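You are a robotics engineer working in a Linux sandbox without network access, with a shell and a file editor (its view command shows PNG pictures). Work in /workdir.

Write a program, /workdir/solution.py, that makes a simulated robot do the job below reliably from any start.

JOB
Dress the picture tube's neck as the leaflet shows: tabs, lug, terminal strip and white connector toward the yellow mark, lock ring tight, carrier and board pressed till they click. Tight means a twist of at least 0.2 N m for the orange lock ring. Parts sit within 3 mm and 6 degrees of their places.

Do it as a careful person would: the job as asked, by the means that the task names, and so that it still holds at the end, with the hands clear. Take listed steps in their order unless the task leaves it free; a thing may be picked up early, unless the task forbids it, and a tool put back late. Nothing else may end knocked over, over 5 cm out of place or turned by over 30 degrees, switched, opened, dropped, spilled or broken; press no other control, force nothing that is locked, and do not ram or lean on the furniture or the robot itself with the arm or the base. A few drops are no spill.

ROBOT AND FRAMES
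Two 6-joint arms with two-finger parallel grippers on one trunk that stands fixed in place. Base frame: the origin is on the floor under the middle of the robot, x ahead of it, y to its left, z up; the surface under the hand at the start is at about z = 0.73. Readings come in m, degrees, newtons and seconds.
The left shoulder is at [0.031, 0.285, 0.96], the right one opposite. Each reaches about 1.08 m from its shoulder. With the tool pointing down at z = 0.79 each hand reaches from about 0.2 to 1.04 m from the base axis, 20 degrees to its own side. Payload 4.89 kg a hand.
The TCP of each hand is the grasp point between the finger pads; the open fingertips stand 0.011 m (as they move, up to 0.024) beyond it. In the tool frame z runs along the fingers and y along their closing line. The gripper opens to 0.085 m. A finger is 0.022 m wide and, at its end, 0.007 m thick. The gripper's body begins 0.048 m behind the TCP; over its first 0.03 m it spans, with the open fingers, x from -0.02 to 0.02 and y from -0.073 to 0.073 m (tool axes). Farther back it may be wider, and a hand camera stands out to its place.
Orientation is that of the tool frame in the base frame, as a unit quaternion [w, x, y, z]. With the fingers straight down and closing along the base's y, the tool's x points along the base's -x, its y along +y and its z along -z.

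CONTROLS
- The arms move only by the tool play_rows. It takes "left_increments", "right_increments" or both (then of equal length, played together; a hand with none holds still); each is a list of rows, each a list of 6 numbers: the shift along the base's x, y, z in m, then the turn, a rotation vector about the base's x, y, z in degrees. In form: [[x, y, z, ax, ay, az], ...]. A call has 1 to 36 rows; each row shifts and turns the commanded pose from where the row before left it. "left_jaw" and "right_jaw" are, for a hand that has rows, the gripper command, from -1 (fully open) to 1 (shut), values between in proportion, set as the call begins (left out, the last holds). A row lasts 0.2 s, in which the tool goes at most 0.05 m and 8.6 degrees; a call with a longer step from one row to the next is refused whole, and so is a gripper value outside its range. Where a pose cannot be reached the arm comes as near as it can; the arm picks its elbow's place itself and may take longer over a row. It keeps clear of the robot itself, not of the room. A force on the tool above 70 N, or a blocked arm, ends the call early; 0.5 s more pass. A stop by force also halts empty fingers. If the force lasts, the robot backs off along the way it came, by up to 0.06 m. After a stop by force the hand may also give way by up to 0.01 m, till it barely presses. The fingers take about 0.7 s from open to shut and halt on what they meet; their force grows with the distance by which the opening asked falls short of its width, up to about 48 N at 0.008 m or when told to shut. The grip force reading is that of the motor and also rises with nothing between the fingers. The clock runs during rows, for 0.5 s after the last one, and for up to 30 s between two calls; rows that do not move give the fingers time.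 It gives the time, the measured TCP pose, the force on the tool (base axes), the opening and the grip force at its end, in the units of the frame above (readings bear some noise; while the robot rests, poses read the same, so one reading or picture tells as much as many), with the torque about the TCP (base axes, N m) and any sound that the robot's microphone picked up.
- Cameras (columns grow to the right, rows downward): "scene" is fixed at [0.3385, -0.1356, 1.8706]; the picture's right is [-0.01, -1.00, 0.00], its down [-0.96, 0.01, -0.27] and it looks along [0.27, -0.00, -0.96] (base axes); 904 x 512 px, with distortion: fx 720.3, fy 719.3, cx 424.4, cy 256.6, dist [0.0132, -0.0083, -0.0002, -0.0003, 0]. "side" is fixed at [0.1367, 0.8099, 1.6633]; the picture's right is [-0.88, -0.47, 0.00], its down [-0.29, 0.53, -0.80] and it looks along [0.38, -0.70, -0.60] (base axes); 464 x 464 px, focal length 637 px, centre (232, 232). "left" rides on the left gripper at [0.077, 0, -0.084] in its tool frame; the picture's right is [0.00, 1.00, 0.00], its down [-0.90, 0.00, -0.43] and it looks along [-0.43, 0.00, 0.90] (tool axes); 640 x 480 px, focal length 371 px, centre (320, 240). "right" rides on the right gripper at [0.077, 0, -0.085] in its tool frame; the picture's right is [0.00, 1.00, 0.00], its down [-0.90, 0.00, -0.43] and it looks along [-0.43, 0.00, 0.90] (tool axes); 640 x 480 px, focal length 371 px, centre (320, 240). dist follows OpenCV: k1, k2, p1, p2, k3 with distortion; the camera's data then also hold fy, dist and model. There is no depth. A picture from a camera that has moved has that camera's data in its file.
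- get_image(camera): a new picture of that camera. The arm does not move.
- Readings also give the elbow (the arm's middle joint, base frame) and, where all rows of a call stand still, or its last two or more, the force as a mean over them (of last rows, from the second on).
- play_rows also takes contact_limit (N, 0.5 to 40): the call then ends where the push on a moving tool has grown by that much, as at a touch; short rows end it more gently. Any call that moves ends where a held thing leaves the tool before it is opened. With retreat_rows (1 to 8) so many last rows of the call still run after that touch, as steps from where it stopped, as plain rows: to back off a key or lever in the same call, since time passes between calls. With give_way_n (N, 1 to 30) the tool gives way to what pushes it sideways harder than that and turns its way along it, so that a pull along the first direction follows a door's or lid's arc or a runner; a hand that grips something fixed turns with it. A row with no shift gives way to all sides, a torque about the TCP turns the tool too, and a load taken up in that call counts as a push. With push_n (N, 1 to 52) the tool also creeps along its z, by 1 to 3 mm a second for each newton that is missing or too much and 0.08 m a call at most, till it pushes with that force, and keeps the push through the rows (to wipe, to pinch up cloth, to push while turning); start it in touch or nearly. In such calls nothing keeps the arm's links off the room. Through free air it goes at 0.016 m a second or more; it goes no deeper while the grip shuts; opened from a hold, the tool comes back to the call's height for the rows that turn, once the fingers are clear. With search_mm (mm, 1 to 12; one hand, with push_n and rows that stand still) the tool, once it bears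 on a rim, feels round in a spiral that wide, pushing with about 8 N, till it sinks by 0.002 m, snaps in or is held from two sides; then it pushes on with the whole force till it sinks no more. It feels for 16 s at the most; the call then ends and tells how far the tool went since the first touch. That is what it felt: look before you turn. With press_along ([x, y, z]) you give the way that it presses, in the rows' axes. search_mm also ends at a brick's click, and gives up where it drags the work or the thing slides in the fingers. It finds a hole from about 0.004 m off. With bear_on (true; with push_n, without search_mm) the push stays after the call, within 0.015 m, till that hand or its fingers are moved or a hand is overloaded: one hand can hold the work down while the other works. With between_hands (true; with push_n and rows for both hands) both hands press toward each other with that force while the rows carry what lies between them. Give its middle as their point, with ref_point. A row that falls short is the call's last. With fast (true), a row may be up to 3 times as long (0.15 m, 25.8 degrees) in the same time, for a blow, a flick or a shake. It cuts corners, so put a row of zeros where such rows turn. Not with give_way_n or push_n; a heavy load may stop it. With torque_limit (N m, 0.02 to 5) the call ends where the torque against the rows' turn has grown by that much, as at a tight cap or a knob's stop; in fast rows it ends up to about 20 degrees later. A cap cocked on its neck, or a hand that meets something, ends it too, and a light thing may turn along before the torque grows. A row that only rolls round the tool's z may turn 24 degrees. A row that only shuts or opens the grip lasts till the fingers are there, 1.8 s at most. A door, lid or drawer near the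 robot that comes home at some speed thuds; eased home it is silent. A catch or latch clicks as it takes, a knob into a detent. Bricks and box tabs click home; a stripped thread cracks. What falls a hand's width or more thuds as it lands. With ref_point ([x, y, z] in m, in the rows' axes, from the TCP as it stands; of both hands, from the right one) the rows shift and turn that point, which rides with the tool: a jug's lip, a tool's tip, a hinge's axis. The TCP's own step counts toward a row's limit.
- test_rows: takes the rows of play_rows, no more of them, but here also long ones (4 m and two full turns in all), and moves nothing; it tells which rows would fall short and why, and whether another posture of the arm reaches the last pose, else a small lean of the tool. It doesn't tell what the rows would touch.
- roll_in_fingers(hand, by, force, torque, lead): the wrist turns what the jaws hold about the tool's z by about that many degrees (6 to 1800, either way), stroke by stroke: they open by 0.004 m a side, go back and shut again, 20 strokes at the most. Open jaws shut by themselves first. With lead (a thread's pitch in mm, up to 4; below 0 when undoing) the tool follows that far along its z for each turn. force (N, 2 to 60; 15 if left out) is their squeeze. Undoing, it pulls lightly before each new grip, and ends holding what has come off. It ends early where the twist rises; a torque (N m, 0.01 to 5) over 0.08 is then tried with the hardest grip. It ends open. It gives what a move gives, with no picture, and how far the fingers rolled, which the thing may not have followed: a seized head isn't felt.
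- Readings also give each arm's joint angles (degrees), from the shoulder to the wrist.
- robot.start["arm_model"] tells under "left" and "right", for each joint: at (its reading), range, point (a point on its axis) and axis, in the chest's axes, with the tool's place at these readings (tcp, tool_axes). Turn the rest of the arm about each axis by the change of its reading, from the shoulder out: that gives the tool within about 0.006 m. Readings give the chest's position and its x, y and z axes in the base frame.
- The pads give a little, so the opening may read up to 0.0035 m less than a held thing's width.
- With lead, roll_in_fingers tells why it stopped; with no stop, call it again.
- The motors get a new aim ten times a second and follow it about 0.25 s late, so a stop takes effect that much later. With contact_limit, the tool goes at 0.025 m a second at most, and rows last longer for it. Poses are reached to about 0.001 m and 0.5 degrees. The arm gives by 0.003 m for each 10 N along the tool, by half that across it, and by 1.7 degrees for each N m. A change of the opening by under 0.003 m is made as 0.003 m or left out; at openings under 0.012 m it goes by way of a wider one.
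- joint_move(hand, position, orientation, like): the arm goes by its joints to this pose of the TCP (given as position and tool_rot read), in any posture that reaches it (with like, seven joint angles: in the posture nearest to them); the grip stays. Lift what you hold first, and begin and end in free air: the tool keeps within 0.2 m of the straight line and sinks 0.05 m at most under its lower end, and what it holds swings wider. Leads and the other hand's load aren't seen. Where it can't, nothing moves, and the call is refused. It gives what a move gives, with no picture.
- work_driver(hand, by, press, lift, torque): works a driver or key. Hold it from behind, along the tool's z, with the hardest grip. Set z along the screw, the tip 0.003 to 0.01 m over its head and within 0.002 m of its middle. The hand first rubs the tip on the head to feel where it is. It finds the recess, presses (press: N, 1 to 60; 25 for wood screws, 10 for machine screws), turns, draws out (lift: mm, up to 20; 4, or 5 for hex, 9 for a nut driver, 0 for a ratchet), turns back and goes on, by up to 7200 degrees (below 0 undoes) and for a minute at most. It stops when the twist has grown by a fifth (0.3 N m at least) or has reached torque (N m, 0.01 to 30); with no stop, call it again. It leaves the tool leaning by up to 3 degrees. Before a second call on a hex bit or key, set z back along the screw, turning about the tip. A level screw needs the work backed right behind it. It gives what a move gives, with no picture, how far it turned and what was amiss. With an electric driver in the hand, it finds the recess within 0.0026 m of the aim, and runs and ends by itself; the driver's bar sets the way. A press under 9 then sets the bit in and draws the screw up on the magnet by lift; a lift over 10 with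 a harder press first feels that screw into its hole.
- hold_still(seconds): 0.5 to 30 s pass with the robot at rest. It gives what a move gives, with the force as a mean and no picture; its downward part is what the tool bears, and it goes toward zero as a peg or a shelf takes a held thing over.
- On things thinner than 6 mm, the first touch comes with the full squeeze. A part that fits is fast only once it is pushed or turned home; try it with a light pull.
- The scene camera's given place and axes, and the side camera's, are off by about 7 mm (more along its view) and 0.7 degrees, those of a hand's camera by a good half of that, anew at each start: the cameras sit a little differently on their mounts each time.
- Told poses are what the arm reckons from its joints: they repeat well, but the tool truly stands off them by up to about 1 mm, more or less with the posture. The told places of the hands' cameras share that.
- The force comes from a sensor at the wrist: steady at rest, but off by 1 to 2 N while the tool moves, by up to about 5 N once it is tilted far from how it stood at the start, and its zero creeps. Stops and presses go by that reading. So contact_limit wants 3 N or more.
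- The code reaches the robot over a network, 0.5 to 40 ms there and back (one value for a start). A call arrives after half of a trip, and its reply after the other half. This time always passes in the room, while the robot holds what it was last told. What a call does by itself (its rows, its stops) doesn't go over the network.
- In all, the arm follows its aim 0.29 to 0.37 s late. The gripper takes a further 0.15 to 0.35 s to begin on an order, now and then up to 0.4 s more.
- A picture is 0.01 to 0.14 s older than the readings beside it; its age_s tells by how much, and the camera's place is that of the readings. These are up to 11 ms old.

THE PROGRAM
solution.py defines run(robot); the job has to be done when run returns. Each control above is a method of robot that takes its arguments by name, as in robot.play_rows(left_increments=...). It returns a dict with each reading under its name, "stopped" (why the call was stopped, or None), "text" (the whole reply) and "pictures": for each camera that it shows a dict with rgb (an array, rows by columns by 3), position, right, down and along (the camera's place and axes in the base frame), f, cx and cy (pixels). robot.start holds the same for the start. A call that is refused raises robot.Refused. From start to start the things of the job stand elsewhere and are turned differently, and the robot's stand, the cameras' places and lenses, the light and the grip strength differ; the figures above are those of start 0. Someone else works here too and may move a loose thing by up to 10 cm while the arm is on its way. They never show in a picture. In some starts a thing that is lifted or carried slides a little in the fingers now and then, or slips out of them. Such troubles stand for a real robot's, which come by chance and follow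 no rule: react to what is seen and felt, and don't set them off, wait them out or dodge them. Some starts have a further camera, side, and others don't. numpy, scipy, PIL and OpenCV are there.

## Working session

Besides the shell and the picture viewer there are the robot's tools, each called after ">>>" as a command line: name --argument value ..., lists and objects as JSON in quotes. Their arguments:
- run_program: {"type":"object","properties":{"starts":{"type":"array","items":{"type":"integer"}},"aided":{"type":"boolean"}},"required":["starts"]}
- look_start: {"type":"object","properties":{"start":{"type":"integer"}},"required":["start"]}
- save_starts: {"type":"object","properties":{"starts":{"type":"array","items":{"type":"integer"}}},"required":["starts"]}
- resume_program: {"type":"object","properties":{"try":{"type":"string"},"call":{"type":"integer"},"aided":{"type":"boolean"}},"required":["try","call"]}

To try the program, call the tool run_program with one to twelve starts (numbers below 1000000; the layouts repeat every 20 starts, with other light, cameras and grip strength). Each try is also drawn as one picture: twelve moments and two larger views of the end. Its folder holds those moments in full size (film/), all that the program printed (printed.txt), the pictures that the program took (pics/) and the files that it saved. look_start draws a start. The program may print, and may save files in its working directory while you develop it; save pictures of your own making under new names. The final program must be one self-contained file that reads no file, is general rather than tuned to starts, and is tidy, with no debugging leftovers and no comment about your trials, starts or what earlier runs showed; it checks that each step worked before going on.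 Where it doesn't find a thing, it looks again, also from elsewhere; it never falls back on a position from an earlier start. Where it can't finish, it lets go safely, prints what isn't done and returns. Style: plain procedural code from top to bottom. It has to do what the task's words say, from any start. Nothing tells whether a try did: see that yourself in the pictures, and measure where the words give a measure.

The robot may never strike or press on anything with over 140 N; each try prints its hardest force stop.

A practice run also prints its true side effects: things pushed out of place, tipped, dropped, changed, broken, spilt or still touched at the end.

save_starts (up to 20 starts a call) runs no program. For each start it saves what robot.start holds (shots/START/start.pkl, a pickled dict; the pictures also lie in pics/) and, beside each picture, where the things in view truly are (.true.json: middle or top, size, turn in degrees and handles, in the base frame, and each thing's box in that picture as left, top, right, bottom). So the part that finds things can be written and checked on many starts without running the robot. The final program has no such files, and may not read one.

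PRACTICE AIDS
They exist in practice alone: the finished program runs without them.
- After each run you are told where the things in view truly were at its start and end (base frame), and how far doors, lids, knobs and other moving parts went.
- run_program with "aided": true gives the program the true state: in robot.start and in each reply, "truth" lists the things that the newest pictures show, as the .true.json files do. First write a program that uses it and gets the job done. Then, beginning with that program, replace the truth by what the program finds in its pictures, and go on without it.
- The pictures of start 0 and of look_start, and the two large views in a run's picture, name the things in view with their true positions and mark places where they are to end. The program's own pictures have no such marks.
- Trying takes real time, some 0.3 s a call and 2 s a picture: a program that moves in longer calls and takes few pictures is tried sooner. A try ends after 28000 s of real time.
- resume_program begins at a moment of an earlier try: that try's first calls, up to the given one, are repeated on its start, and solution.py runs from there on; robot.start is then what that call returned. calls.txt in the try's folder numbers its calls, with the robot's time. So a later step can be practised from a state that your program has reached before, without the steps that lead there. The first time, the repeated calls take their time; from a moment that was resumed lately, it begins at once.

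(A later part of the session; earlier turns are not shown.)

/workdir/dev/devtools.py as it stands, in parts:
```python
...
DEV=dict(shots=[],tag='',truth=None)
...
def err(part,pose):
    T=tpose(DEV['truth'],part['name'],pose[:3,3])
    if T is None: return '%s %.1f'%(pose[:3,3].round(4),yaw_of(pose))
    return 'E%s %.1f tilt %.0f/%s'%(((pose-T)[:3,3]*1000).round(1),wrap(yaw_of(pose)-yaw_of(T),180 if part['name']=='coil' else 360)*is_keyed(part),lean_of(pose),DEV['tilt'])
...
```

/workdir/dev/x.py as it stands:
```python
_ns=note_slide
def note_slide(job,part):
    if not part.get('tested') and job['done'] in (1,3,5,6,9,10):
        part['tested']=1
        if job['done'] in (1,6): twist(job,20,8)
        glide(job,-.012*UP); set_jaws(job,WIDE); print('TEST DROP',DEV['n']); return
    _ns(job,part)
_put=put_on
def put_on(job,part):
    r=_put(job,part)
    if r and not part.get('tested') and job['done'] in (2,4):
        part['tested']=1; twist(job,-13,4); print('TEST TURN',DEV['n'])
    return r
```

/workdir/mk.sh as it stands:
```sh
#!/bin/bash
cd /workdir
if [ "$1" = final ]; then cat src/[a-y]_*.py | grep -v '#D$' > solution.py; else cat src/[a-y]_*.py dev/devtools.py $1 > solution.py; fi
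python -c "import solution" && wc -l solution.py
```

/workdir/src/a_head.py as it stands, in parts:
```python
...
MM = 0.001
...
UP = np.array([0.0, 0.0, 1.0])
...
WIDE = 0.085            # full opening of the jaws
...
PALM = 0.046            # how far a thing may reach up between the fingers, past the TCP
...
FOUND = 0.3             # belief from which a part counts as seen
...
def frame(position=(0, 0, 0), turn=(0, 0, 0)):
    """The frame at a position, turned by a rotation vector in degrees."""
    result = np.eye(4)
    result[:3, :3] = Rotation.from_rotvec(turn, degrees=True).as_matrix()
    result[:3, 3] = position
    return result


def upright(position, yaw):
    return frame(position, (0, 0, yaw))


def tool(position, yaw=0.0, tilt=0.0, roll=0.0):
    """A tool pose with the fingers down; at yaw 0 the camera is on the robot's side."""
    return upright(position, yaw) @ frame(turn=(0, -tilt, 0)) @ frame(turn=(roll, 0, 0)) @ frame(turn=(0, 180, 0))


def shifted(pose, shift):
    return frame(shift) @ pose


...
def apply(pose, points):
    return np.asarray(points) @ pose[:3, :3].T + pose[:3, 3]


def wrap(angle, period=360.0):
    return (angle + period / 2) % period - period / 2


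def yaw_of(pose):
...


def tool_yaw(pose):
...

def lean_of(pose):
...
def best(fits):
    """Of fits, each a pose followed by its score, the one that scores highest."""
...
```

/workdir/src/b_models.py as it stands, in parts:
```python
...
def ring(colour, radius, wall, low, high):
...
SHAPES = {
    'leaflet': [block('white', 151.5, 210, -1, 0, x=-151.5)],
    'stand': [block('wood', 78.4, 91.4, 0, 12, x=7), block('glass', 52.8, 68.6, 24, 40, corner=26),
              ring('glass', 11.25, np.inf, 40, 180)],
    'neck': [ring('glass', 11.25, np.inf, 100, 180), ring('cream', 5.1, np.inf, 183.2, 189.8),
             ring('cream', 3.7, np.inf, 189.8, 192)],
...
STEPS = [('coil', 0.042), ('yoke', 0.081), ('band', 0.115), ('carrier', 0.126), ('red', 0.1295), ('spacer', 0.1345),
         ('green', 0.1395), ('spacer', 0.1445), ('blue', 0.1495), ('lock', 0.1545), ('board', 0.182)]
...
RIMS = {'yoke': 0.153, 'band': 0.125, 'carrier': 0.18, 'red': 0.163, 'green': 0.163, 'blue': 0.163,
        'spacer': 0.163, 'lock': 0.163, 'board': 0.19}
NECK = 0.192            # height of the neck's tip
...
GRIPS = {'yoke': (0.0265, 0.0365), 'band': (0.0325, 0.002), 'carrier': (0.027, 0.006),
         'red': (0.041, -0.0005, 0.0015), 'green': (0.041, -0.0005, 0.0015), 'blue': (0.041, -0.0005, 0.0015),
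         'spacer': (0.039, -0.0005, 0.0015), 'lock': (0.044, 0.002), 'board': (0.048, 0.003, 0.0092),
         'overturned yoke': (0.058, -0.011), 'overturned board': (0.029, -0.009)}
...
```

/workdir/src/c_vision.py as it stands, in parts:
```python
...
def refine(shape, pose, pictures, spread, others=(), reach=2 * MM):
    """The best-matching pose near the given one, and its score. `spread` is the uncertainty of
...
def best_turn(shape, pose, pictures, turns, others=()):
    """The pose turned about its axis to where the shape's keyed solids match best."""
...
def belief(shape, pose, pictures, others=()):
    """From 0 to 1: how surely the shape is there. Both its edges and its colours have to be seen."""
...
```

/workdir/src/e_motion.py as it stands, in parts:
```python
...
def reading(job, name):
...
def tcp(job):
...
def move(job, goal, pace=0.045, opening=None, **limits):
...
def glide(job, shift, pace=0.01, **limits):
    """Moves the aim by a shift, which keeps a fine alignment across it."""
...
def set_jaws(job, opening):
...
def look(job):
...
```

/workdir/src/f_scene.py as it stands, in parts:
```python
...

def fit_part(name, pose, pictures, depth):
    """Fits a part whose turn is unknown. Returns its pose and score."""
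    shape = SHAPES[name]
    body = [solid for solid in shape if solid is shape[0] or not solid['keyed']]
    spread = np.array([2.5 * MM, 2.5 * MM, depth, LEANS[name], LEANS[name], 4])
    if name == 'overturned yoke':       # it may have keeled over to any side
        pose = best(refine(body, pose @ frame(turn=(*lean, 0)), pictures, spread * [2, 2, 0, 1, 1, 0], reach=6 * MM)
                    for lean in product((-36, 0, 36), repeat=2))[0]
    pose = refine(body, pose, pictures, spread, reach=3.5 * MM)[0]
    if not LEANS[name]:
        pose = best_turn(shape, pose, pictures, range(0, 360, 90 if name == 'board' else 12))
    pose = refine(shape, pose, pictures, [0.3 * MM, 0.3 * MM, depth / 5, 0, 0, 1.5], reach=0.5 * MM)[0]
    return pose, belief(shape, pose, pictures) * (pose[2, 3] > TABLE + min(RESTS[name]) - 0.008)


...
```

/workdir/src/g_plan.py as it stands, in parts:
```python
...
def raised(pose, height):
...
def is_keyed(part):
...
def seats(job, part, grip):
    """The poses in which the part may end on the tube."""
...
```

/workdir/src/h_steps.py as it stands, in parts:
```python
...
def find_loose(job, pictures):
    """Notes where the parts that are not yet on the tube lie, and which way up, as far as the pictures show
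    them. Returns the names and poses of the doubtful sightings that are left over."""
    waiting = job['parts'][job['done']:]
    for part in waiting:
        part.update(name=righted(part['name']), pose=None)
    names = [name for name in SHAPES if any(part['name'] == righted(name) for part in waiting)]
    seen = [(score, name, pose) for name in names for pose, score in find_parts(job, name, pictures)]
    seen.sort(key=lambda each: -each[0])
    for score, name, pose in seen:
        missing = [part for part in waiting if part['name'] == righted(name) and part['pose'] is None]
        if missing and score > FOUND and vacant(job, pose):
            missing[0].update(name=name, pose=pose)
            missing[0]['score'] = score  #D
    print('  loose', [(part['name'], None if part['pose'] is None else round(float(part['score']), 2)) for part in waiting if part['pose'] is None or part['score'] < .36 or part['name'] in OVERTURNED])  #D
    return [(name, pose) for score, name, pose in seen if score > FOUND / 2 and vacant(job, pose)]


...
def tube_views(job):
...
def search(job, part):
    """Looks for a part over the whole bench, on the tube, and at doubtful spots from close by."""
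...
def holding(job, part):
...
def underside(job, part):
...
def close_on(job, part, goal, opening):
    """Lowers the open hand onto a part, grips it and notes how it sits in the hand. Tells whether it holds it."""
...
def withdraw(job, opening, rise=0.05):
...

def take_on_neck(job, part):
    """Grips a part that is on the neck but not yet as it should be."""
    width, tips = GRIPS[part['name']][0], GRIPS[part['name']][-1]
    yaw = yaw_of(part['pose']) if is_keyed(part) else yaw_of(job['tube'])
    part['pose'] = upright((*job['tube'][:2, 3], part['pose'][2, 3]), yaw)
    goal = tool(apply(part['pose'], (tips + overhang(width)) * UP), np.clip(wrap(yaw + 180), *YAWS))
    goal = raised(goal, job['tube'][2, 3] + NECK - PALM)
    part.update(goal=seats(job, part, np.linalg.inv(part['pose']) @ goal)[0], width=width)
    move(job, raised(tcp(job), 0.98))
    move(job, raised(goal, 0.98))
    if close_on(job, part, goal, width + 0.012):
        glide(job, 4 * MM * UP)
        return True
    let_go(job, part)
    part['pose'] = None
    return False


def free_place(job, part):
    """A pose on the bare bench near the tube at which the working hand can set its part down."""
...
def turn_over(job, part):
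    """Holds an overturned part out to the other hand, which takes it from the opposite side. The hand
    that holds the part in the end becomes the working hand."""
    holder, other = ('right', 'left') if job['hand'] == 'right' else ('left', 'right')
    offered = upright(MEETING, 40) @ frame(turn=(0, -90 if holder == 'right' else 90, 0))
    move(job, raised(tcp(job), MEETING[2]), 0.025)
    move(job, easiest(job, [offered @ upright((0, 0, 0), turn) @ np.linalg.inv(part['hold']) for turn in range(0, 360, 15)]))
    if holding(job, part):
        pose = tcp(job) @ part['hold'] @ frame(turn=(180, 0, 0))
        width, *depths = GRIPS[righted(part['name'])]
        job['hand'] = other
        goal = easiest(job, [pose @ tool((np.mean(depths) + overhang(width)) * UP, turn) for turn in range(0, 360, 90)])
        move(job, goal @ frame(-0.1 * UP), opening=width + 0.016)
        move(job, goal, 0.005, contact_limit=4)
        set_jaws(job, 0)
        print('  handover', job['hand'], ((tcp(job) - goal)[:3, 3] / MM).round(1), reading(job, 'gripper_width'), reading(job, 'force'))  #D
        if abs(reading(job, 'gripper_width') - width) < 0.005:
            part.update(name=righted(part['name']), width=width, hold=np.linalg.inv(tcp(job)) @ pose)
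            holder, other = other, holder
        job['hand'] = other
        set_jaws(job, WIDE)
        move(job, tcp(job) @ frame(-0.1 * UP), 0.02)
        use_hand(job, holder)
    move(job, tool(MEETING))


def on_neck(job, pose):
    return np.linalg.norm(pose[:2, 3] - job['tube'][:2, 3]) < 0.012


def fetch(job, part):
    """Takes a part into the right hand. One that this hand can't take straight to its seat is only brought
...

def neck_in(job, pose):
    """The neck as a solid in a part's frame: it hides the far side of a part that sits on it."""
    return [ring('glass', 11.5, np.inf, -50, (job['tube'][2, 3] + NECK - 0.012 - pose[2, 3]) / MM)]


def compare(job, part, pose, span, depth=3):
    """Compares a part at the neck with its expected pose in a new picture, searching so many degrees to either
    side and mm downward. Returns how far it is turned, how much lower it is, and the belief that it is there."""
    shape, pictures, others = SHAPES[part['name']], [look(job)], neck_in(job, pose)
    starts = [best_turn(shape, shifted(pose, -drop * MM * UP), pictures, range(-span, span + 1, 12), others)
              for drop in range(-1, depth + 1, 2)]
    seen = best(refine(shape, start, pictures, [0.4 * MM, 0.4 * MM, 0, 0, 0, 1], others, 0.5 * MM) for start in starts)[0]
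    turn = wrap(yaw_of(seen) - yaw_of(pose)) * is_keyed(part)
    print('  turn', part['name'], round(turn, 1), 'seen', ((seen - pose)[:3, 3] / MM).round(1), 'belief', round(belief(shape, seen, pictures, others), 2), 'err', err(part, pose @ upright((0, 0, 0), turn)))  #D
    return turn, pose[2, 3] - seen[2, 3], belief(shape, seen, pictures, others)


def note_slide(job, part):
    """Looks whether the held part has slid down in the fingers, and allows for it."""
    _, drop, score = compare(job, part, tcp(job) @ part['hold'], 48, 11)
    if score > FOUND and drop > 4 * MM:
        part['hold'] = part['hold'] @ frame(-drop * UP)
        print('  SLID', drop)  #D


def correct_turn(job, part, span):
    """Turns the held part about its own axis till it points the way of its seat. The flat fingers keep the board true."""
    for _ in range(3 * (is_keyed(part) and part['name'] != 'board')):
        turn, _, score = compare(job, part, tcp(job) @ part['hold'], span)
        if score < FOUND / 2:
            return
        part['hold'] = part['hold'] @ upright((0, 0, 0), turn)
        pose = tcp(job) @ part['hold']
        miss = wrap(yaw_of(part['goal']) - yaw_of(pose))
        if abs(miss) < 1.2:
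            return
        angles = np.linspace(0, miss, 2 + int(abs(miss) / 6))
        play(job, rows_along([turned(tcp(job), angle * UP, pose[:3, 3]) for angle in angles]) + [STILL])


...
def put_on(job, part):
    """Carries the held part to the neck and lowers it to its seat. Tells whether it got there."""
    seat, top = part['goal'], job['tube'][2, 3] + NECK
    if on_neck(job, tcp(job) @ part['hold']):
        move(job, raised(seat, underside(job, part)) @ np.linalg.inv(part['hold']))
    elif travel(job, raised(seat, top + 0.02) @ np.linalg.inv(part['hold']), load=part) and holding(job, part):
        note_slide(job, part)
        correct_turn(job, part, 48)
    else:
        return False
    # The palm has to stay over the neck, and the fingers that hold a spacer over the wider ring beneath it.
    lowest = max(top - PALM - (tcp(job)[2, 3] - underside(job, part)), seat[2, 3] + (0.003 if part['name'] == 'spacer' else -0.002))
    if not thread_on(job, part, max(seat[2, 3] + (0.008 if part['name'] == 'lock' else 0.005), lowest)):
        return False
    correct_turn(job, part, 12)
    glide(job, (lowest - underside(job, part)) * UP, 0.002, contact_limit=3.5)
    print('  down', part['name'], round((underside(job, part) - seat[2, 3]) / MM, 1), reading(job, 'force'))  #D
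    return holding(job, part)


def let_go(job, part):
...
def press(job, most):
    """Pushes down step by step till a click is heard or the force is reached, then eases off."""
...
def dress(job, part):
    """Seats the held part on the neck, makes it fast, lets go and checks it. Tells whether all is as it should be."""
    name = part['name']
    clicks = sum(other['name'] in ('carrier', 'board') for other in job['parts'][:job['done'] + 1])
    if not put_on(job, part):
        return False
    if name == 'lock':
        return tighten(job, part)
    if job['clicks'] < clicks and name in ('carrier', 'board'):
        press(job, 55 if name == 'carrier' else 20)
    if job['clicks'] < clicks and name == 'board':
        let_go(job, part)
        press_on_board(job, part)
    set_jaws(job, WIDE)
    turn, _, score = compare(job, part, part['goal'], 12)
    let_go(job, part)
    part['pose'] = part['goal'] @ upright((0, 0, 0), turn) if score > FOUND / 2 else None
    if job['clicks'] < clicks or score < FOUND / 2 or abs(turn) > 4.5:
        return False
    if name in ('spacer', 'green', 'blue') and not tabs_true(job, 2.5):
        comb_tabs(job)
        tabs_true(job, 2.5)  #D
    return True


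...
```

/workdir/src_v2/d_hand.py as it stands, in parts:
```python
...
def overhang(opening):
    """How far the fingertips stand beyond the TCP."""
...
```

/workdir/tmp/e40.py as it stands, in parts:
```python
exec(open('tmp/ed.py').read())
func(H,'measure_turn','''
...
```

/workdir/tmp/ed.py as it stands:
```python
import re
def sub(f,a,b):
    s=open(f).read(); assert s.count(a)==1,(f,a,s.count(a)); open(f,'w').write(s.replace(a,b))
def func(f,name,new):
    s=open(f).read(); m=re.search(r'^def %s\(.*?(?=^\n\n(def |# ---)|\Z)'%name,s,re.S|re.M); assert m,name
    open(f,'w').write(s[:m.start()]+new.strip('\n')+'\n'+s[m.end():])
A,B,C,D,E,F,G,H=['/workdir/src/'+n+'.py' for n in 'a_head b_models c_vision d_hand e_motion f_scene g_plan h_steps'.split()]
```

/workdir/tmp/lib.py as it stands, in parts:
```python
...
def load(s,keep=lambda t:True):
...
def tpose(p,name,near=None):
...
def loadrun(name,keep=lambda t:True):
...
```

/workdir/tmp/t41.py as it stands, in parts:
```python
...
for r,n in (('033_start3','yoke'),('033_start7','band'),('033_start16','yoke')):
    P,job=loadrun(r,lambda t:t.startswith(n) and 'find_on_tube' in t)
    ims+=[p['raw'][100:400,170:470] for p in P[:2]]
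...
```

View /workdir/tmp/m.png

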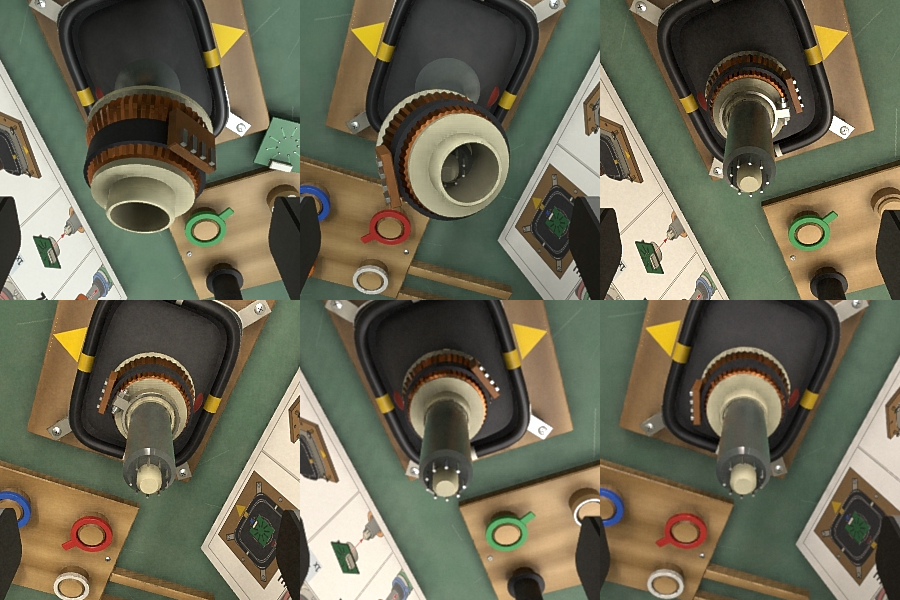

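```bash
cd /workdir && cat > tmp/t42.py <<'EOF'
exec(open('/workdir/tmp/lib.py').read())
import time
def fit_on_neck(job, shape, pose, pictures, span):
    others = neck_in(job, pose)
    pose = best_turn(shape, pose, pictures, range(-span, span + 1, 12), others)
    return refine(shape, pose, pictures, [0.4 * MM, 0.4 * MM, 0, 0, 0, 1], others, 0.5 * MM)
def find(job,part,pictures):
    shape=SHAPES[part['name']]
    starts=[job['tube']@frame(h*UP) for h in np.arange(part['seat'],NECK+.002,.003)]
    pose=best(fit_on_neck(job,shape,s,pictures,180) for s in starts)[0]
    r=[(pose,belief(shape,pose,pictures,neck_in(job,pose)))]
    body=[s for s in shape if s is shape[0] or not s['keyed']]
    top=max(s['high'] for s in body)
    fits=[]
    for lean in product((-20,0,20),repeat=2):
        for h in {RIMS[part['name']]+.003,NECK-.012}:
            s=job['tube']@frame((h+top/2)*UP,(*lean,0))@frame(-top/2*UP)
            fits.append(refine(body,s,pictures,[3*MM,3*MM,3*MM,6,6,20],neck_in(job,s),4*MM))
    pose=fit_on_neck(job,shape,best(fits)[0],pictures,180)[0]
    return r+[(pose,belief(shape,pose,pictures,neck_in(job,pose)))]
for r,n,ns in (('033_start3','yoke',['yoke']),('033_start7','band',['band','carrier']),('033_start16','band',['band']),('033_start16','yoke',['yoke','band']),('033_start11','yoke',['yoke','band']),('033_start11','coil',['yoke'])):
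    P,job=loadrun(r,lambda t:t.startswith(n) and 'tube_views' in t)
    P=P[:2]
    for m in ns:
        t=time.time(); R=find(job,dict(name=m,seat=dict(STEPS)[m]),P); T=tpose(P[0],m)
        print(r,n,m,[(round(b,2),((p-job['tube'])[:3,3]*1000).round(1),round(yaw_of(p)),round(lean_of(p))) for p,b in R],'true',None if T is None else (((T-job['tube'])[:3,3]*1000).round(),round(yaw_of(T))),round(time.time()-t,1))
EOF
python tmp/t42.py
```

```text
033_start3 yoke yoke [(0.15, array([  1. ,   0.8, 159. ]), 110, 0), (0.53, array([ -4. ,  -5.3, 162.3]), -155, 25)] true (array([  1.,   2., 160.]), -150) 13.4
033_start7 band band [(0.43, array([  0.5,   0.2, 115. ]), 170, 0), (0.38, array([  0.6,  -3.3, 120. ]), 166, 9)] true (array([  1.,   0., 116.]), 169) 3.7
033_start7 band carrier [(0.0, array([  1.1,   0.2, 126. ]), -180, 0), (0.21, array([ -7.3,  21.4, 154.3]), 149, 5)] true (array([  1., 248.,  23.]), 0) 2.5
033_start16 band band [(0.41, array([  0.5,  -0.4, 115. ]), 166, 0), (0.35, array([ -0. ,  -3.2, 120.8]), 163, 6)] true (array([  0.,   1., 116.]), 166) 3.9
033_start16 yoke yoke [(0.47, array([-0.3,  0.2, 81. ]), -161, 0), (0.2, array([ -4.6,  10. , 134.9]), 84, 13)] true (array([-0.,  1., 82.]), -161) 12.8
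033_start16 yoke band [(0.23, array([  2.1,   0.2, 121. ]), 55, 0), (0.29, array([  5.8,  -1.1, 109.8]), 107, 27)] true (array([-81., 173.,  23.]), 140) 3.8
033_start11 yoke yoke [(0.48, array([ 0.6,  0.2, 81. ]), -168, 0), (0.09, array([  3.1,  -3.4, 133. ]), -38, 31)] true (array([ 1., -0., 80.]), -168) 12.7
033_start11 yoke band [(0.23, array([  3. ,  -0.9, 124. ]), 53, 0), (0.29, array([  6. ,   7.2, 125.5]), 11, 28)] true (array([-81., 173.,  21.]), 140) 3.7
033_start11 coil yoke [(0.03, array([ -0.2,   2.1, 126. ]), -45, 0), (0.07, array([-12.5,  10.3, 149.3]), -21, 16)] true (array([-129.,   67.,   -1.]), -165) 12.7
```

```bash
cd /workdir && cat > tmp/e41.py <<'EOF'
exec(open('tmp/ed.py').read())
func(H,'find_on_tube','''
def neck_in(job, pose):
    """The neck as a solid in a part's frame: it hides the far side of a part that sits on it."""
    return [ring('glass', 11.5, np.inf, -50, (job['tube'][2, 3] + NECK - 0.012 - pose[2, 3]) / MM)]


def fit_on_neck(job, shape, starts, pictures, span):
    """The best fit from several poses at the neck, each turned by up to so many degrees, and the belief in it."""
    fits = []
    for start in starts:
        pose = best_turn(shape, start, pictures, range(-span, span + 1, 12), neck_in(job, start))
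        fits.append(refine(shape, pose, pictures, [0.4 * MM, 0.4 * MM, 0, 0, 0, 1], neck_in(job, pose), 0.5 * MM))
    pose = best(fits)[0]
    return pose, belief(shape, pose, pictures, neck_in(job, pose))


def fit_askew(job, name, pictures):
    """The best fit of a part that has caught on the neck at a slant, and the belief in it."""
    middle = max(solid['high'] for solid in body_of(SHAPES[name])) / 2 * UP
    starts = [job['tube'] @ frame(height * UP + middle, (*lean, 0)) @ frame(-middle)
              for height in (RIMS[name] + 0.003, NECK - 0.012) for lean in product((-20, 0, 20), repeat=2)]
    pose = best(refine(body_of(SHAPES[name]), start, pictures, [3 * MM, 3 * MM, 3 * MM, 6, 6, 20], neck_in(job, start), 4 * MM)
                for start in starts)[0]
    pose, score = fit_on_neck(job, SHAPES[name], [pose], pictures, 180)
    return pose, 0.8 * score * on_neck(job, pose)      # with so much freedom, a fit has to be better to count


def find_on_tube(job, part):
    """Looks whether a lost part has fallen over the neck, and notes its pose if so."""
    name, pictures = part['name'], tube_views(job)
    starts = [job['tube'] @ frame(height * UP) for height in np.arange(part['seat'], NECK + 0.002, 0.003)]
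    if name == 'coil':
        pose, score = best(fit_part(name, start, pictures, 2 * MM) for start in starts[:10:2])
    else:
        pose, score = best([fit_on_neck(job, SHAPES[name], starts, pictures, 180), fit_askew(job, name, pictures)])
    print('  on tube', name, round(score, 2), err(part, pose))  #D
    part['pose'] = pose if score > FOUND and pose[2, 3] > starts[0][2, 3] - 0.004 else None
    return part['pose'] is not None
''')
s=open(H).read()
old='''def neck_in(job, pose):
    """The neck as a solid in a part's frame: it hides the far side of a part that sits on it."""
    return [ring('glass', 11.5, np.inf, -50, (job['tube'][2, 3] + NECK - 0.012 - pose[2, 3]) / MM)]


def compare('''
assert old in s; s=s.replace(old,'def compare(')
old='''def on_neck(job, pose):
    return np.linalg.norm(pose[:2, 3] - job['tube'][:2, 3]) < 0.012


'''
assert old in s; s=s.replace(old,'').replace('def neck_in(',old+'def neck_in(')
open(H,'w').write(s)
func(H,'compare','''
def compare(job, part, pose, span, depth=3):
    """Compares a part at the neck with its expected pose in a new picture, searching so many degrees to either
    side and mm downward. Returns how far it is turned, how much lower it is, and the belief that it is there."""
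    starts = [shifted(pose, -drop * MM * UP) for drop in range(-1, depth + 1, 2)]
    seen, score = fit_on_neck(job, SHAPES[part['name']], starts, [look(job)], span)
    turn = wrap(yaw_of(seen) - yaw_of(pose)) * is_keyed(part)
    print('  turn', part['name'], round(turn, 1), 'seen', ((seen - pose)[:3, 3] / MM).round(1), 'belief', round(score, 2), 'err', err(part, pose @ upright((0, 0, 0), turn)))  #D
    return turn, pose[2, 3] - seen[2, 3], score
''')
func(H,'take_on_neck','''
def take_on_neck(job, part):
    """Grips a part that is on the neck but not yet as it should be. Low down, the hand leans to clear the neck's tip."""
    width, tips = GRIPS[part['name']][0], GRIPS[part['name']][-1]
    low = part['pose'][2, 3] + tips + overhang(width) + PALM < job['tube'][2, 3] + NECK
    options = [tool(tips * UP, 180 + turn, 28 * low) @ frame((-0.009 * low, 0, -overhang(width)))
               for turn in ((0, -90, 90) if part['name'] == 'board' else (0, -50, 50))]
    grip = min(options, key=lambda option: abs(tool_yaw(part['pose'] @ option)))
    goal = part['pose'] @ grip
    part.update(goal=seats(job, part, grip)[0], width=width)
    move(job, raised(tcp(job), 0.98))
    move(job, raised(goal, 0.98))
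    if close_on(job, part, goal, width + 0.02):
        glide(job, 4 * MM * UP)
        return True
    let_go(job, part)
    part['pose'] = None
    return False
''')
sub(H,"    if on_neck(job, tcp(job) @ part['hold']):\n","    if on_neck(job, tcp(job) @ part['hold']) and lean_of(tcp(job) @ part['hold']) < 3:\n")
sub(F,"""    shape = SHAPES[name]
    body = [solid for solid in shape if solid is shape[0] or not solid['keyed']]
""","""    shape, body = SHAPES[name], body_of(SHAPES[name])
""")
sub(F,"def fit_part(",'''def body_of(shape):
    """A shape without its tab, lug, strip or connector."""
    return [solid for solid in shape if solid is shape[0] or not solid['keyed']]


def fit_part(''')
EOF
python tmp/e41.py && cat >> dev/x.py <<'EOF'
def survey(job):
    t=job['reply']['time_s']
    import glob,re
    c=[(abs(int(re.search(r'STEP 1 yoke call \d+ t (\d+)',open(f).read())[1])-t),f) for f in glob.glob('/workdir/runs/033_*/printed.txt')]
    job.update(pickle.load(open(min(c)[1].replace('printed.txt','job1.pkl'),'rb'))); DEV['job']=job; return True
EOF
./mk.sh dev/x.py; grep 'STEP 1' runs/033*/printed.txt
```

```text
1596 solution.py
runs/033_start11/printed.txt:STEP 1 yoke call 75 t 149 cpu 49
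runs/033_start16/printed.txt:STEP 1 yoke call 71 t 121 cpu 36
runs/033_start3/printed.txt:STEP 1 yoke call 97 t 172 cpu 41
runs/033_start7/printed.txt:STEP 1 yoke call 135 t 222 cpu 44
```

>>> resume_program --try "033_start3" --call 97 --aided true

```text
start 3: the program ran to its end; ended at 853 s after 471 calls; force stops 0; side effects: none; picture: runs/034_start3/film.png
truly, at the start (base frame, m): black degaussing coil middle [0.825, -0.44, 0.742], turned 162.0 degrees; copper deflection yoke middle [0.76, 0.005, 0.752], turned -20.0 degrees; steel clamp band middle [0.596, 0.03, 0.756], turned -130.0 degrees; red magnet ring middle [0.677, -0.322, 0.754], turned -40.0 degrees; white spacer ring middle [0.599, 0.103, 0.754], turned -90.0 degrees; green magnet ring middle [0.675, 0.024, 0.754], turned -65.0 degrees; white spacer ring middle [0.681, -0.393, 0.754], turned -90.0 degrees; blue magnet ring middle [0.594, -0.313, 0.754], turned -125.0 degrees; black ring carrier middle [0.681, 0.103, 0.771], turned 90.0 degrees; orange lock ring middle [0.599, -0.393, 0.757], turned 90.0 degrees; green neck board middle [0.585, -0.031, 0.74], turned 146.0 degrees; folded teal t-shirt middle [0.533, 0.383, 0.759], turned -89.0 degrees
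truly, at the end (base frame, m): black degaussing coil middle [0.681, -0.145, 0.777], turned 88.0 degrees; copper deflection yoke middle [0.68, -0.145, 0.833], turned -91.0 degrees; steel clamp band middle [0.677, -0.145, 0.849], turned -90.0 degrees; red magnet ring middle [0.674, -0.145, 0.862], turned -90.0 degrees; white spacer ring middle [0.68, -0.144, 0.867], turned -103.0 degrees; green magnet ring middle [0.673, -0.145, 0.877], turned -90.0 degrees; white spacer ring middle [0.68, -0.144, 0.872], turned -96.0 degrees; blue magnet ring middle [0.594, -0.313, 0.754], turned -125.0 degrees; black ring carrier middle [0.68, -0.145, 0.875], turned 100.0 degrees; orange lock ring middle [0.599, -0.393, 0.757], turned 90.0 degrees; green neck board middle [0.585, -0.031, 0.74], turned 146.0 degrees; folded teal t-shirt middle [0.533, 0.383, 0.759], turned -89.0 degrees; folded teal t-shirt middle [0.541, 0.386, 0.739], turned -91.0 degrees
0.57 err E[0.2 0.9 0.9] 0.9 tilt 0/0
  down red 1.0 [1.1 0.3 0.6]
TEST TURN 231
  turn red -12.4 seen [-0.8  0.2  1. ] belief 0.71 err E[ 0.6  0.1 -0. ] -0.3 tilt 0/0
  take red yaw -12 lean 0 off [-0.   0.5  0.4] 
  turn red -1.6 seen [-0.8 -0.5  1. ] belief 0.58 err E[-0.   1.  -0.3] 0.3 tilt 0/0
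  turn red 0.4 seen [-0.9 -0.3  1. ] belief 0.58 err E[ 0.   0.7 -0.3] 0.4 tilt 0/0
  down red 0.1 [0.4 0.4 0.5]
  turn red 0.2 seen [-0.1 -0.1  1. ] belief 0.7 err E[-0.6  0.7 -0. ] 0.3 tilt 0/0
STEP 5 spacer call 256 t 546 cpu 47
  inspect spacer right E[-0.5  0.6  0.9] -0.0 tilt 0/0 [0.74, 0.69] [(0.808, -51), (0.807, 4)]
  plan cost 0.02 0.055 [-0.     0.     0.022]
  take spacer yaw 5 lean 0 off [-0.4  0.1 -0.7] 
TEST DROP 278
  loose [('spacer', None)]
  inspect spacer right E[0.4 0.4 0.3] 0.0 tilt 0/0 [0.67, 0.7] [(0.808, 49), (0.808, -6)]
  plan cost 0.02 0.055 [-0.    -0.     0.022]
  take spacer yaw 6 lean 0 off [ 0.4 -0.3  0.4] 
  turn spacer -0.0 seen [-0.3  0.   1. ] belief 0.12 err E[-0.7  0.8 -0.4] 0.0 tilt 0/0
  down spacer 4.9 [0.2 0.2 0.7]
  turn spacer 0.0 seen [-0.7 -0.3  1. ] belief 0.39 err E[ 0.  -0.3 -0. ] 0.0 tilt 0/0
  tabs [0.8] yaw 0 TRUE [0]
STEP 6 green call 336 t 648 cpu 56
  inspect green right E[-0.1  0.9  0.7] -0.3 tilt 0/0 [0.66, 0.65] [(0.805, -30), (0.804, 25)]
  plan cost 0.08 0.057 [ 0.    -0.     0.022]
  take green yaw 25 lean 0 off [ 0.3 -0.  -0.2] 
TEST DROP 363
  turn green 28.0 seen [-2.   0.2 -3. ] belief 0.12 err E[-0.1 -0.4 55. ] 38.0 tilt 0/0
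  loose [('green', None), ('spacer', None)]
  on tube green 0.7 E[ 0.1 -0.4  1. ] -0.2 tilt 0/0
  take green yaw 10 lean 0 off [ 0.  -0.2 -0.1] 
  turn green -0.3 seen [-0.2 -0.5 -1. ] belief 0.64 err E[0.6 0.6 0.9] -0.3 tilt 0/0
  down green 5.9 [1.3 1.  0.5]
  turn green 0.9 seen [ 2.1 -0.   1. ] belief 0.64 err E[ 0.4  0.7 -5. ] 1.0 tilt 0/0
  tabs [0.6 nan] yaw 0 TRUE [0, 0]
  comb 0.0239 [ 1.1  0.7 -0.4]
  comb 0.018 [ 1.3  0.4 -0.3]
  comb 0.0133 [ 1.1  0.5 -0.3]
  comb 0.0084 [ 1.3  0.6 -0.4]
  comb 0.0205 [ 1.1  0.5 -0.5]
  tabs [0.2 nan] yaw 0 TRUE [0, 0]
STEP 7 spacer call 420 t 773 cpu 70
  loose [('spacer', None)]
  on tube spacer 0.12 E[ 4.3  0.5 13.9] 0.0 tilt 29/0
  inspect spacer right E[ -43.4   77.9 -127.2] 0.0 tilt 0/0 [0.1, 0.0] [(0.807, -80), (0.808, 0)]
  loose [('spacer', None)]
  inspect spacer right E[  -0.4   64.6 -149.7] 0.0 tilt 0/0 [0.09, 0.01] [(0.801, -80), (0.802, 0)]
Not fitted as the leaflet shows: spacer, blue, lock, board
real 592 cpu 88
.
```

```bash
cd /workdir && sed -n 1,42p runs/034_start3/printed.txt | cut -c1-130; grep -h '  down ' runs/02[01]*/printed.txt | awk '{if(!($2 in a)||$3>a[$2])a[$2]=$3; if(!($2 in b)||$3<b[$2])b[$2]=$3} END{for(k in a)print k,b[k],a[k]}'; cat > tmp/e42.py <<'EOF'
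exec(open('tmp/ed.py').read())
sub(H,"""            missing[0].update(name=name, pose=pose)
            missing[0]['score'] = score  #D
""","""            missing[-1].update(name=name, pose=pose)    # of two like parts, the one that is due next counts as missing
            missing[-1]['score'] = score  #D
""")
sub(H,"""reading(job, 'force'))  #D
    return holding(job, part)


def let_go""","""reading(job, 'force'))  #D
    proud = 0.009 if part['name'] in ('carrier', 'lock', 'board') else 0.004     # those are yet to be pressed or screwed home
    return holding(job, part) and underside(job, part) < max(lowest, seat[2, 3]) + proud


def let_go""")
EOF
python tmp/e42.py; sed -i '/^def survey/,$d' dev/x.py; cp dev/x.py dev/neck.py; echo "RESUME='034_start3/job5.pkl'" >> dev/x.py; ./mk.sh dev/x.py; tail -2 runs/034_start3/calls.txt | cut -c1-100;  head -2 runs/034_start3/calls.txt | cut -c1-100
```

```text
STEP 1 yoke call None t 172 cpu 0
  inspect yoke right E[-0.   0.7 -0. ] 0.1 tilt 0/0 [0.54, 0.45] [(0.825, -10), (0.825, 70)]
  plan cost 0.23 0.042499999999999996 [ 0.   -0.    0.06]
  take yoke yaw 70 lean 0 off [ 0.2  0.3 -0.3] 
TEST DROP 23
  turn yoke -32.8 seen [-2.5 -0.1 -3. ] belief 0.0 err E[ 1.4  2.5 40.1] -48.8 tilt 0/26
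  loose [('yoke', None)]
  on tube yoke 0.38 E[3.6 9.7 3. ] -4.7 tilt 27/26
  take yoke yaw -16 lean 27 off [ 0.2 -0.3  0.5] 
  turn yoke -1.2 seen [-0.8  0.   1. ] belief 0.46 err E[0.4 0.7 0.2] 0.8 tilt 0/2
  turn yoke -1.1 seen [-0.7  0.1  1. ] belief 0.46 err E[0.4 0.7 0.2] 0.8 tilt 0/2
  turn yoke 1.2 seen [-0.8  0.1  1. ] belief 0.45 err E[0.5 0.7 0.6] 2.3 tilt 0/2
  turn yoke -2.8 seen [-1.1  0.1  1. ] belief 0.49 err E[0.2 0.8 0.1] -0.0 tilt 0/1
  turn yoke 0.5 seen [-0.8 -0.4  1. ] belief 0.5 err E[0.2 0.9 0.3] 0.8 tilt 0/1
  down yoke 4.3 [ 2.4  1.9 -1. ]
  turn yoke -1.0 seen [-0.3  0.6  1. ] belief 0.59 err E[ 0.  -0.3 -0. ] 0.1 tilt 0/0
STEP 2 band call 75 t 296 cpu 32
  inspect band right E[ 0.  -0.   0.4] 0.2 tilt 0/0 [0.73, 0.73] [(0.81, 15), (0.81, -40)]
  plan cost 0.13 0.0485 [ 0.    -0.     0.025]
  take band yaw -40 lean 0 off [-0.3  0.2  0.2] 
  turn band -0.3 seen [ 0.3  0.1 -1. ] belief 0.38 err E[-0.2  0.8  0.9] -0.1 tilt 0/0
  turn band -0.5 seen [ 0.3 -0.1 -1. ] belief 0.36 err E[-0.2  0.8  0.9] -0.4 tilt 0/0
  turn band 0.4 seen [ 1.6 -0.1 -3. ] belief 0.39 err E[0.2 1.  0.3] 0.4 tilt 0/0
  down band 5.4 [-0.7  1.   0. ]
TEST TURN 110
  turn band -12.8 seen [0.1 0.3 1. ] belief 0.48 err E[-0.5  0.5 -0. ] 0.4 tilt 0/0
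  take band yaw -13 lean 28 off [ 0.9  0.4 -0.1] 
  turn band 0.5 seen [-0.3 -0.   1. ] belief 0.31 err E[-0.6  0.8 -0.1] 0.8 tilt 0/0
  down band 3.9 [ 1.   0.2 -1.6]
  turn band 0.2 seen [0.1 0.5 1. ] belief 0.37 err E[-0.6  0.7 -0. ] 0.3 tilt 0/0
STEP 3 carrier call 133 t 372 cpu 33
  inspect carrier right E[-0.5  0.8  1.1] 0.0 tilt 0/0 [0.68, 0.58] [(0.839, -53), (0.839, 2)]
  plan cost 0.01 0.043 [-0.    0.    0.03]
  take carrier yaw -3 lean 0 off [ 0.2 -0.7 -0.3] 
TEST DROP 155
  loose [('carrier', None)]
  on tube carrier 0.42 E[ 0.2 -0.  -1. ] 0.0 tilt 0/0
  take carrier yaw -3 lean 0 off [-0.  -0.4 -0.4] 
  down carrier 1.1 [0.7 0.4 0.8]
  press 1 [-2. -1. 17.] 0.009 0.8851
  turn carrier 0.0 seen [-0.6 -0.3  1. ] belief 0.55 err E[ 0.   0.7 -0. ] 0.0 tilt 0/0
STEP 4 red call 197 t 470 cpu 46
lock 4.9 8.8
spacer 2.3 3.7
yoke 3.8 6.5
board 0.2 6.3
red 0.5 1.9
carrier 0.3 2.3
band 4.9 7.0
blue 0.4 1.9
green -0.8 0.9
1593 solution.py
567 850.3 s play_rows
568 852.8 s play_rows
1 0.1 s get_image
2 0.1 s get_image
```

```bash
cd /workdir && sed -i "s/    proud = 0.009 if/    proud = 0.011 if/" src/h_steps.py && ./mk.sh dev/x.py
```

```text
1593 solution.py
```

>>> resume_program --try "034_start3" --call 353 --aided true

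```text
start 3: the program ran to its end; ended at 908 s after 242 calls; force stops 0; side effects: none; picture: runs/035_start3/film.png
truly, at the start (base frame, m): black degaussing coil middle [0.825, -0.44, 0.742], turned 162.0 degrees; copper deflection yoke middle [0.76, 0.005, 0.752], turned -20.0 degrees; steel clamp band middle [0.596, 0.03, 0.756], turned -130.0 degrees; red magnet ring middle [0.677, -0.322, 0.754], turned -40.0 degrees; white spacer ring middle [0.599, 0.103, 0.754], turned -90.0 degrees; green magnet ring middle [0.675, 0.024, 0.754], turned -65.0 degrees; white spacer ring middle [0.681, -0.393, 0.754], turned -90.0 degrees; blue magnet ring middle [0.594, -0.313, 0.754], turned -125.0 degrees; black ring carrier middle [0.681, 0.103, 0.771], turned 90.0 degrees; orange lock ring middle [0.599, -0.393, 0.757], turned 90.0 degrees; green neck board middle [0.585, -0.031, 0.74], turned 146.0 degrees; folded teal t-shirt middle [0.533, 0.383, 0.759], turned -89.0 degrees
truly, at the end (base frame, m): black degaussing coil middle [0.681, -0.145, 0.777], turned 88.0 degrees; copper deflection yoke middle [0.68, -0.145, 0.833], turned -91.0 degrees; steel clamp band middle [0.677, -0.145, 0.849], turned -90.0 degrees; red magnet ring middle [0.674, -0.144, 0.863], turned -98.0 degrees; white spacer ring middle [0.68, -0.145, 0.868], turned -91.0 degrees; green magnet ring middle [0.673, -0.145, 0.873], turned -90.0 degrees; white spacer ring middle [0.681, -0.393, 0.754], turned -90.0 degrees; blue magnet ring middle [0.594, -0.313, 0.754], turned -125.0 degrees; black ring carrier middle [0.68, -0.145, 0.876], turned 89.0 degrees; orange lock ring middle [0.599, -0.393, 0.757], turned 90.0 degrees; green neck board middle [0.585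, -0.031, 0.74], turned 146.0 degrees; folded teal t-shirt middle [0.533, 0.383, 0.759], turned -89.0 degrees; folded teal t-shirt middle [0.541, 0.386, 0.739], turned -91.0 degrees
t green right E[-0.3  0.8  0.5] -0.0 tilt 0/0 [0.64, 0.65] [(0.805, -29), (0.805, 25)]
  plan cost 0.08 0.057 [ 0.    -0.     0.022]
  take green yaw 25 lean 0 off [0.1 0.1 0.3] 
TEST DROP 108
  turn green 34.7 seen [-1.4 -0.2 -3. ] belief 0.09 err E[ 1.   0.8 44.1] 44.8 tilt 0/23
  loose [('green', None)]
  on tube green 0.48 E[0.4 0.2 2.1] -1.2 tilt 17/23
  take green yaw 9 lean 17 off [-0.3  0.   0.6] 
   >> 138 ['heard: pop']
  turn green 0.7 seen [-1.  -0.8  1. ] belief 0.55 err E[-0.2  0.9  0.4] -0.3 tilt 0/5
  turn green 0.6 seen [-0.9 -0.8  1. ] belief 0.55 err E[-0.2  0.9  0.4] -0.5 tilt 0/5
  turn green 0.3 seen [-0.3 -0.3 -1. ] belief 0.62 err E[0.5 0.5 0.8] -0.2 tilt 0/5
  down green 2.5 [0.8 0.3 0. ]
  turn green 0.6 seen [ 0.4 -0.4  1. ] belief 0.73 err E[-0.6  0.6 -1. ] -0.3 tilt 0/0
  take green yaw 1 lean 0 off [ 0.3  0.3 -0.3] 
  turn green 0.4 seen [ 0.4 -0.2  1. ] belief 0.61 err E[ 0.2  0.2 -0.9] 0.7 tilt 0/0
  down green 0.3 [1.1 1.4 0. ]
  turn green 0.6 seen [-0.   0.5  1. ] belief 0.73 err E[ 0.4 -0.3 -1. ] 0.7 tilt 0/0
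  take green yaw 1 lean 0 off [0.4 0.3 0.8] 
  turn green -0.5 seen [-0.2  0.1  1. ] belief 0.61 err E[ 0.5  0.3 -1.7] -0.3 tilt 0/1
  down green 0.1 [0.6 0.5 0.1]
  turn green -0.2 seen [-0.3 -0.4  1. ] belief 0.73 err E[ 0.4  0.7 -1. ] -0.1 tilt 0/0
  take green yaw 0 lean 0 off [ 0.4 -0.1  0.4] 
  turn green -0.2 seen [-0.3 -0.5  1. ] belief 0.62 err E[ 0.7  0.8 -1.1] -0.2 tilt 0/0
  down green 0.2 [ 1.3  0.9 -0.3]
  turn green -0.2 seen [-1.2 -0.5  1. ] belief 0.74 err E[ 1.4  0.7 -1. ] -0.1 tilt 0/0
  take green yaw 0 lean 0 off [ 0.2  0.1 -0.1] 
  turn green 0.1 seen [-1.  -0.1  1. ] belief 0.61 err E[ 1.4  0.5 -0.7] 0.6 tilt 0/0
  down green 0.1 [1.3 0.9 0. ]
  turn green 0.4 seen [-1.1 -0.4  1. ] belief 0.73 err E[ 1.4  0.7 -1. ] 0.5 tilt 0/0
  take green yaw 0 lean 0 off [0.2 0.  0.3] 
  turn green -0.0 seen [-1.  -0.4  1. ] belief 0.64 err E[ 1.3  0.8 -1.1] 0.5 tilt 0/0
  down green 0.1 [ 1.8  0.  -0.1]
  turn green 0.3 seen [-1.  -0.1  1. ] belief 0.73 err E[ 1.4  0.7 -1. ] 0.4 tilt 0/0
  take green yaw 0 lean 0 off [-0.4  0.1 -0.4] 
  turn green -7.5 seen [-1.  -0.4  1. ] belief 0.62 err E[ 1.   0.9 -1. ] 0.9 tilt 0/0
  turn green -0.1 seen [-0.8 -0.6  1. ] belief 0.61 err E[ 1.   1.1 -1. ] -0.2 tilt 0/0
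  down green 0.6 [1.7 0.4 1.1]
  turn green -0.2 seen [-0.7 -1.   1. ] belief 0.73 err E[ 0.4  0.7 -1. ] -0.1 tilt 0/0
Not fitted as the leaflet shows: green, spacer, blue, lock, board
real 309 cpu 26
.
```

```bash
cd /workdir && cat > tmp/e43.py <<'EOF'
exec(open('tmp/ed.py').read())
sub(H,"""    if on_neck(job, tcp(job) @ part['hold']) and lean_of(tcp(job) @ part['hold']) < 3:
        move(job, raised(seat, underside(job, part)) @ np.linalg.inv(part['hold']))
""","""    if on_neck(job, tcp(job) @ part['hold']):
        move(job, raised(seat, underside(job, part)) @ np.linalg.inv(part['hold']), contact_limit=15)
""")
sub(H,"        glide(job, 4 * MM * UP)\n        return True","        glide(job, 4 * MM * UP, 0.001, contact_limit=4)\n        return True")
sub(H,"""    if job['clicks'] < clicks and name in ('carrier', 'board'):
        press(job, 55 if name == 'carrier' else 20)
""","""    if job['clicks'] < clicks:
        press(job, 20 if name == 'board' else 55)
""")
EOF
python tmp/e43.py; sed -n 1,14p runs/035_start3/printed.txt | cut -c1-120; cat >> dev/x.py <<'EOF'
_fetch=fetch
def fetch(job,part):
    if job['done'] in (7,8,9) and not part.get('pulled'):
        part['pulled']=1
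        g=tool(apply(job['tube'],(.156+overhang(.027))*UP),0)
        move(job,raised(tcp(job),.98)); move(job,raised(g,.98),opening=.045); move(job,g,.01); set_jaws(job,0)
        for k in range(10):
            glide(job,.0015*UP)
            if job['clicks']<1: break
        print('TEST PULL',k,job['clicks'],reading(job,'force')); withdraw(job,WIDE,.07)
    return _fetch(job,part)
EOF
./mk.sh dev/x.py
```

```text
STEP 5 spacer call None t 546 cpu 1
  inspect spacer right E[-0.5  0.7  0.6] -0.0 tilt 0/0 [0.74, 0.68] [(0.808, -50), (0.808, 4)]
  plan cost 0.02 0.055 [-0.     0.     0.022]
  take spacer yaw -7 lean 0 off [-0.6  0.2  0.4] 
TEST DROP 28
  loose [('spacer', None)]
  on tube spacer 0.69 E[ 0.2  0.2 -0. ] -0.0 tilt 0/0
  take spacer yaw 3 lean 0 off [-0.   0.3  0.2] 
  down spacer 2.4 [ 0.3  0.4 -0.8]
  turn spacer 0.0 seen [ 0.5 -0.2 -1. ] belief 0.57 err E[ 0.   0.7 -0. ] -0.0 tilt 0/0
  tabs [8.] yaw 0 TRUE [8]
  comb 0.0245 [ 0.3  0.5 -0.7]
  comb 0.0183 [ 0.3  0.5 -0.6]
  comb 0.0133 [ 0.5  0.4 -0.5]
1604 solution.py
```

>>> resume_program --try "034_start3" --call 353 --aided true

```text
start 3: the program ran to its end; ended at 2236 s after 1100 calls; force stops 0; side effects: none; picture: runs/036_start3/film.png
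truly, at the start (base frame, m): black degaussing coil middle [0.825, -0.44, 0.742], turned 162.0 degrees; copper deflection yoke middle [0.76, 0.005, 0.752], turned -20.0 degrees; steel clamp band middle [0.596, 0.03, 0.756], turned -130.0 degrees; red magnet ring middle [0.677, -0.322, 0.754], turned -40.0 degrees; white spacer ring middle [0.599, 0.103, 0.754], turned -90.0 degrees; green magnet ring middle [0.675, 0.024, 0.754], turned -65.0 degrees; white spacer ring middle [0.681, -0.393, 0.754], turned -90.0 degrees; blue magnet ring middle [0.594, -0.313, 0.754], turned -125.0 degrees; black ring carrier middle [0.681, 0.103, 0.771], turned 90.0 degrees; orange lock ring middle [0.599, -0.393, 0.757], turned 90.0 degrees; green neck board middle [0.585, -0.031, 0.74], turned 146.0 degrees; folded teal t-shirt middle [0.533, 0.383, 0.759], turned -89.0 degrees
truly, at the end (base frame, m): black degaussing coil middle [0.681, -0.145, 0.777], turned 88.0 degrees; copper deflection yoke middle [0.68, -0.145, 0.833], turned -93.0 degrees; steel clamp band middle [0.677, -0.144, 0.849], turned -93.0 degrees; red magnet ring middle [0.686, -0.142, 0.862], turned 117.0 degrees; white spacer ring middle [0.68, -0.145, 0.867], turned 65.0 degrees; green magnet ring middle [0.676, -0.14, 0.872], turned -135.0 degrees; white spacer ring middle [0.68, -0.145, 0.877], turned -136.0 degrees; blue magnet ring middle [0.674, -0.144, 0.882], turned -89.0 degrees; black ring carrier middle [0.68, -0.145, 0.875], turned -28.0 degrees; orange lock ring middle [0.68, -0.145, 0.89], turned 48.0 degrees; green neck board middle [0.585, -0.031, 0.74], turned 146.0 degrees; folded teal t-shirt middle [0.533, 0.383, 0.759], turned -89.0 degrees; folded teal t-shirt middle [0.541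, 0.386, 0.739], turned -91.0 degrees
-1.5] 917
  tabs [  nan -39.4   9.8] yaw 15 TRUE [206, -42, 10] carrier -30 rel -5 z 0.889
  tabs [  nan -41.2   6.5] yaw 11 TRUE [202, -45, 6] carrier -33 rel -6 z 0.889
  tabs [  nan -42.5   3.7] yaw 9 TRUE [200, -48, 4] carrier -36 rel -5 z 0.889
  tabs [  nan -44.5  -0.1] yaw -7 TRUE [196, -51, 0] carrier -39 rel -18 z 0.889
  tabs [  nan -43.6   1.9] yaw -5 TRUE [198, -50, 2] carrier -38 rel -18 z 0.889
  tabs [ nan  nan -3.2] yaw -21 TRUE [193, -55, -3] carrier -43 rel -25 z 0.889
  tabs [  nan -43.5   2.1] yaw -16 TRUE [198, -50, 1] carrier -38 rel -25 z 0.889
  tabs [ nan  nan -1.7] yaw -29 TRUE [194, -53, -2] carrier -41 rel -34 z 0.889
  tabs [ nan  nan -0.2] yaw -27 TRUE [196, -52, 0] carrier -39 rel -34 z 0.889
  tabs [  nan -44.   -0.3] yaw 0 TRUE [196, -52, 0] carrier -39 rel -34 z 0.889
  stroke 897 False [4.  2.3 1.7] 962
  stroke 965 True [ 2.   0.7 -0.7] 984
  tabs [  nan -39.9  10.2] yaw 15 TRUE [205, -42, 10] carrier -30 rel 8 z 0.889
  tabs [  nan -40.3   9. ] yaw 11 TRUE [204, -44, 8] carrier -31 rel 5 z 0.889
  tabs [  nan -41.2   6.6] yaw 8 TRUE [203, -45, 6] carrier -33 rel 4 z 0.889
  tabs [  nan -43.4   2.2] yaw -11 TRUE [199, -50, 2] carrier -36 rel -12 z 0.889
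  tabs [ nan  nan -1.8] yaw -27 TRUE [195, -54, -2] carrier -41 rel -23 z 0.889
  tabs [  nan -44.3   1.4] yaw -23 TRUE [198, -50, 1] carrier -37 rel -23 z 0.889
  tabs [ nan  nan -1.4] yaw -36 TRUE [195, -53, -2] carrier -40 rel -33 z 0.889
  tabs [ nan  nan -0.8] yaw -35 TRUE [197, -52, -1] carrier -39 rel -33 z 0.889
  tabs [nan nan  0.] yaw 0 TRUE [197, -52, -1] carrier -39 rel -33 z 0.889
  stroke 845 False [3.9 1.2 1.1] 1022
  stroke 936 True [ 1.9  1.2 -0.3] 1040
  tabs [  nan -41.1   9. ] yaw 15 TRUE [206, -44, 8] carrier -29 rel -13 z 0.889
  tabs [  nan -42.8   5.7] yaw 12 TRUE [203, -48, 5] carrier -32 rel -14 z 0.889
  tabs [  nan -43.5   4. ] yaw 10 TRUE [201, -50, 3] carrier -34 rel -14 z 0.889
  tabs [ nan  nan -1.4] yaw -6 TRUE [196, -55, -2] carrier -39 rel -25 z 0.889
  tabs [  nan -44.6   1.9] yaw -3 TRUE [199, -51, 1] carrier -36 rel -25 z 0.889
  tabs [ nan  nan -0.7] yaw -15 TRUE [197, -54, -1] carrier -39 rel -33 z 0.889
  tabs [ nan  nan -0.2] yaw 0 TRUE [197, -53, -1] carrier -38 rel -34 z 0.889
  stroke 816 False [1.3 1.2 1.3] 1076
  comb 0.0239 [ 1.   0.6 -0.7]
  comb 0.018 [ 1.2  0.8 -0.8]
  comb 0.0133 [ 1.2  0.6 -0.9]
  comb 0.0084 [ 0.9  0.8 -0.8]
  comb 0.0205 [ 1.3  0.7 -0.7]
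Not fitted as the leaflet shows: lock, board
real 2217 cpu 40
.
```

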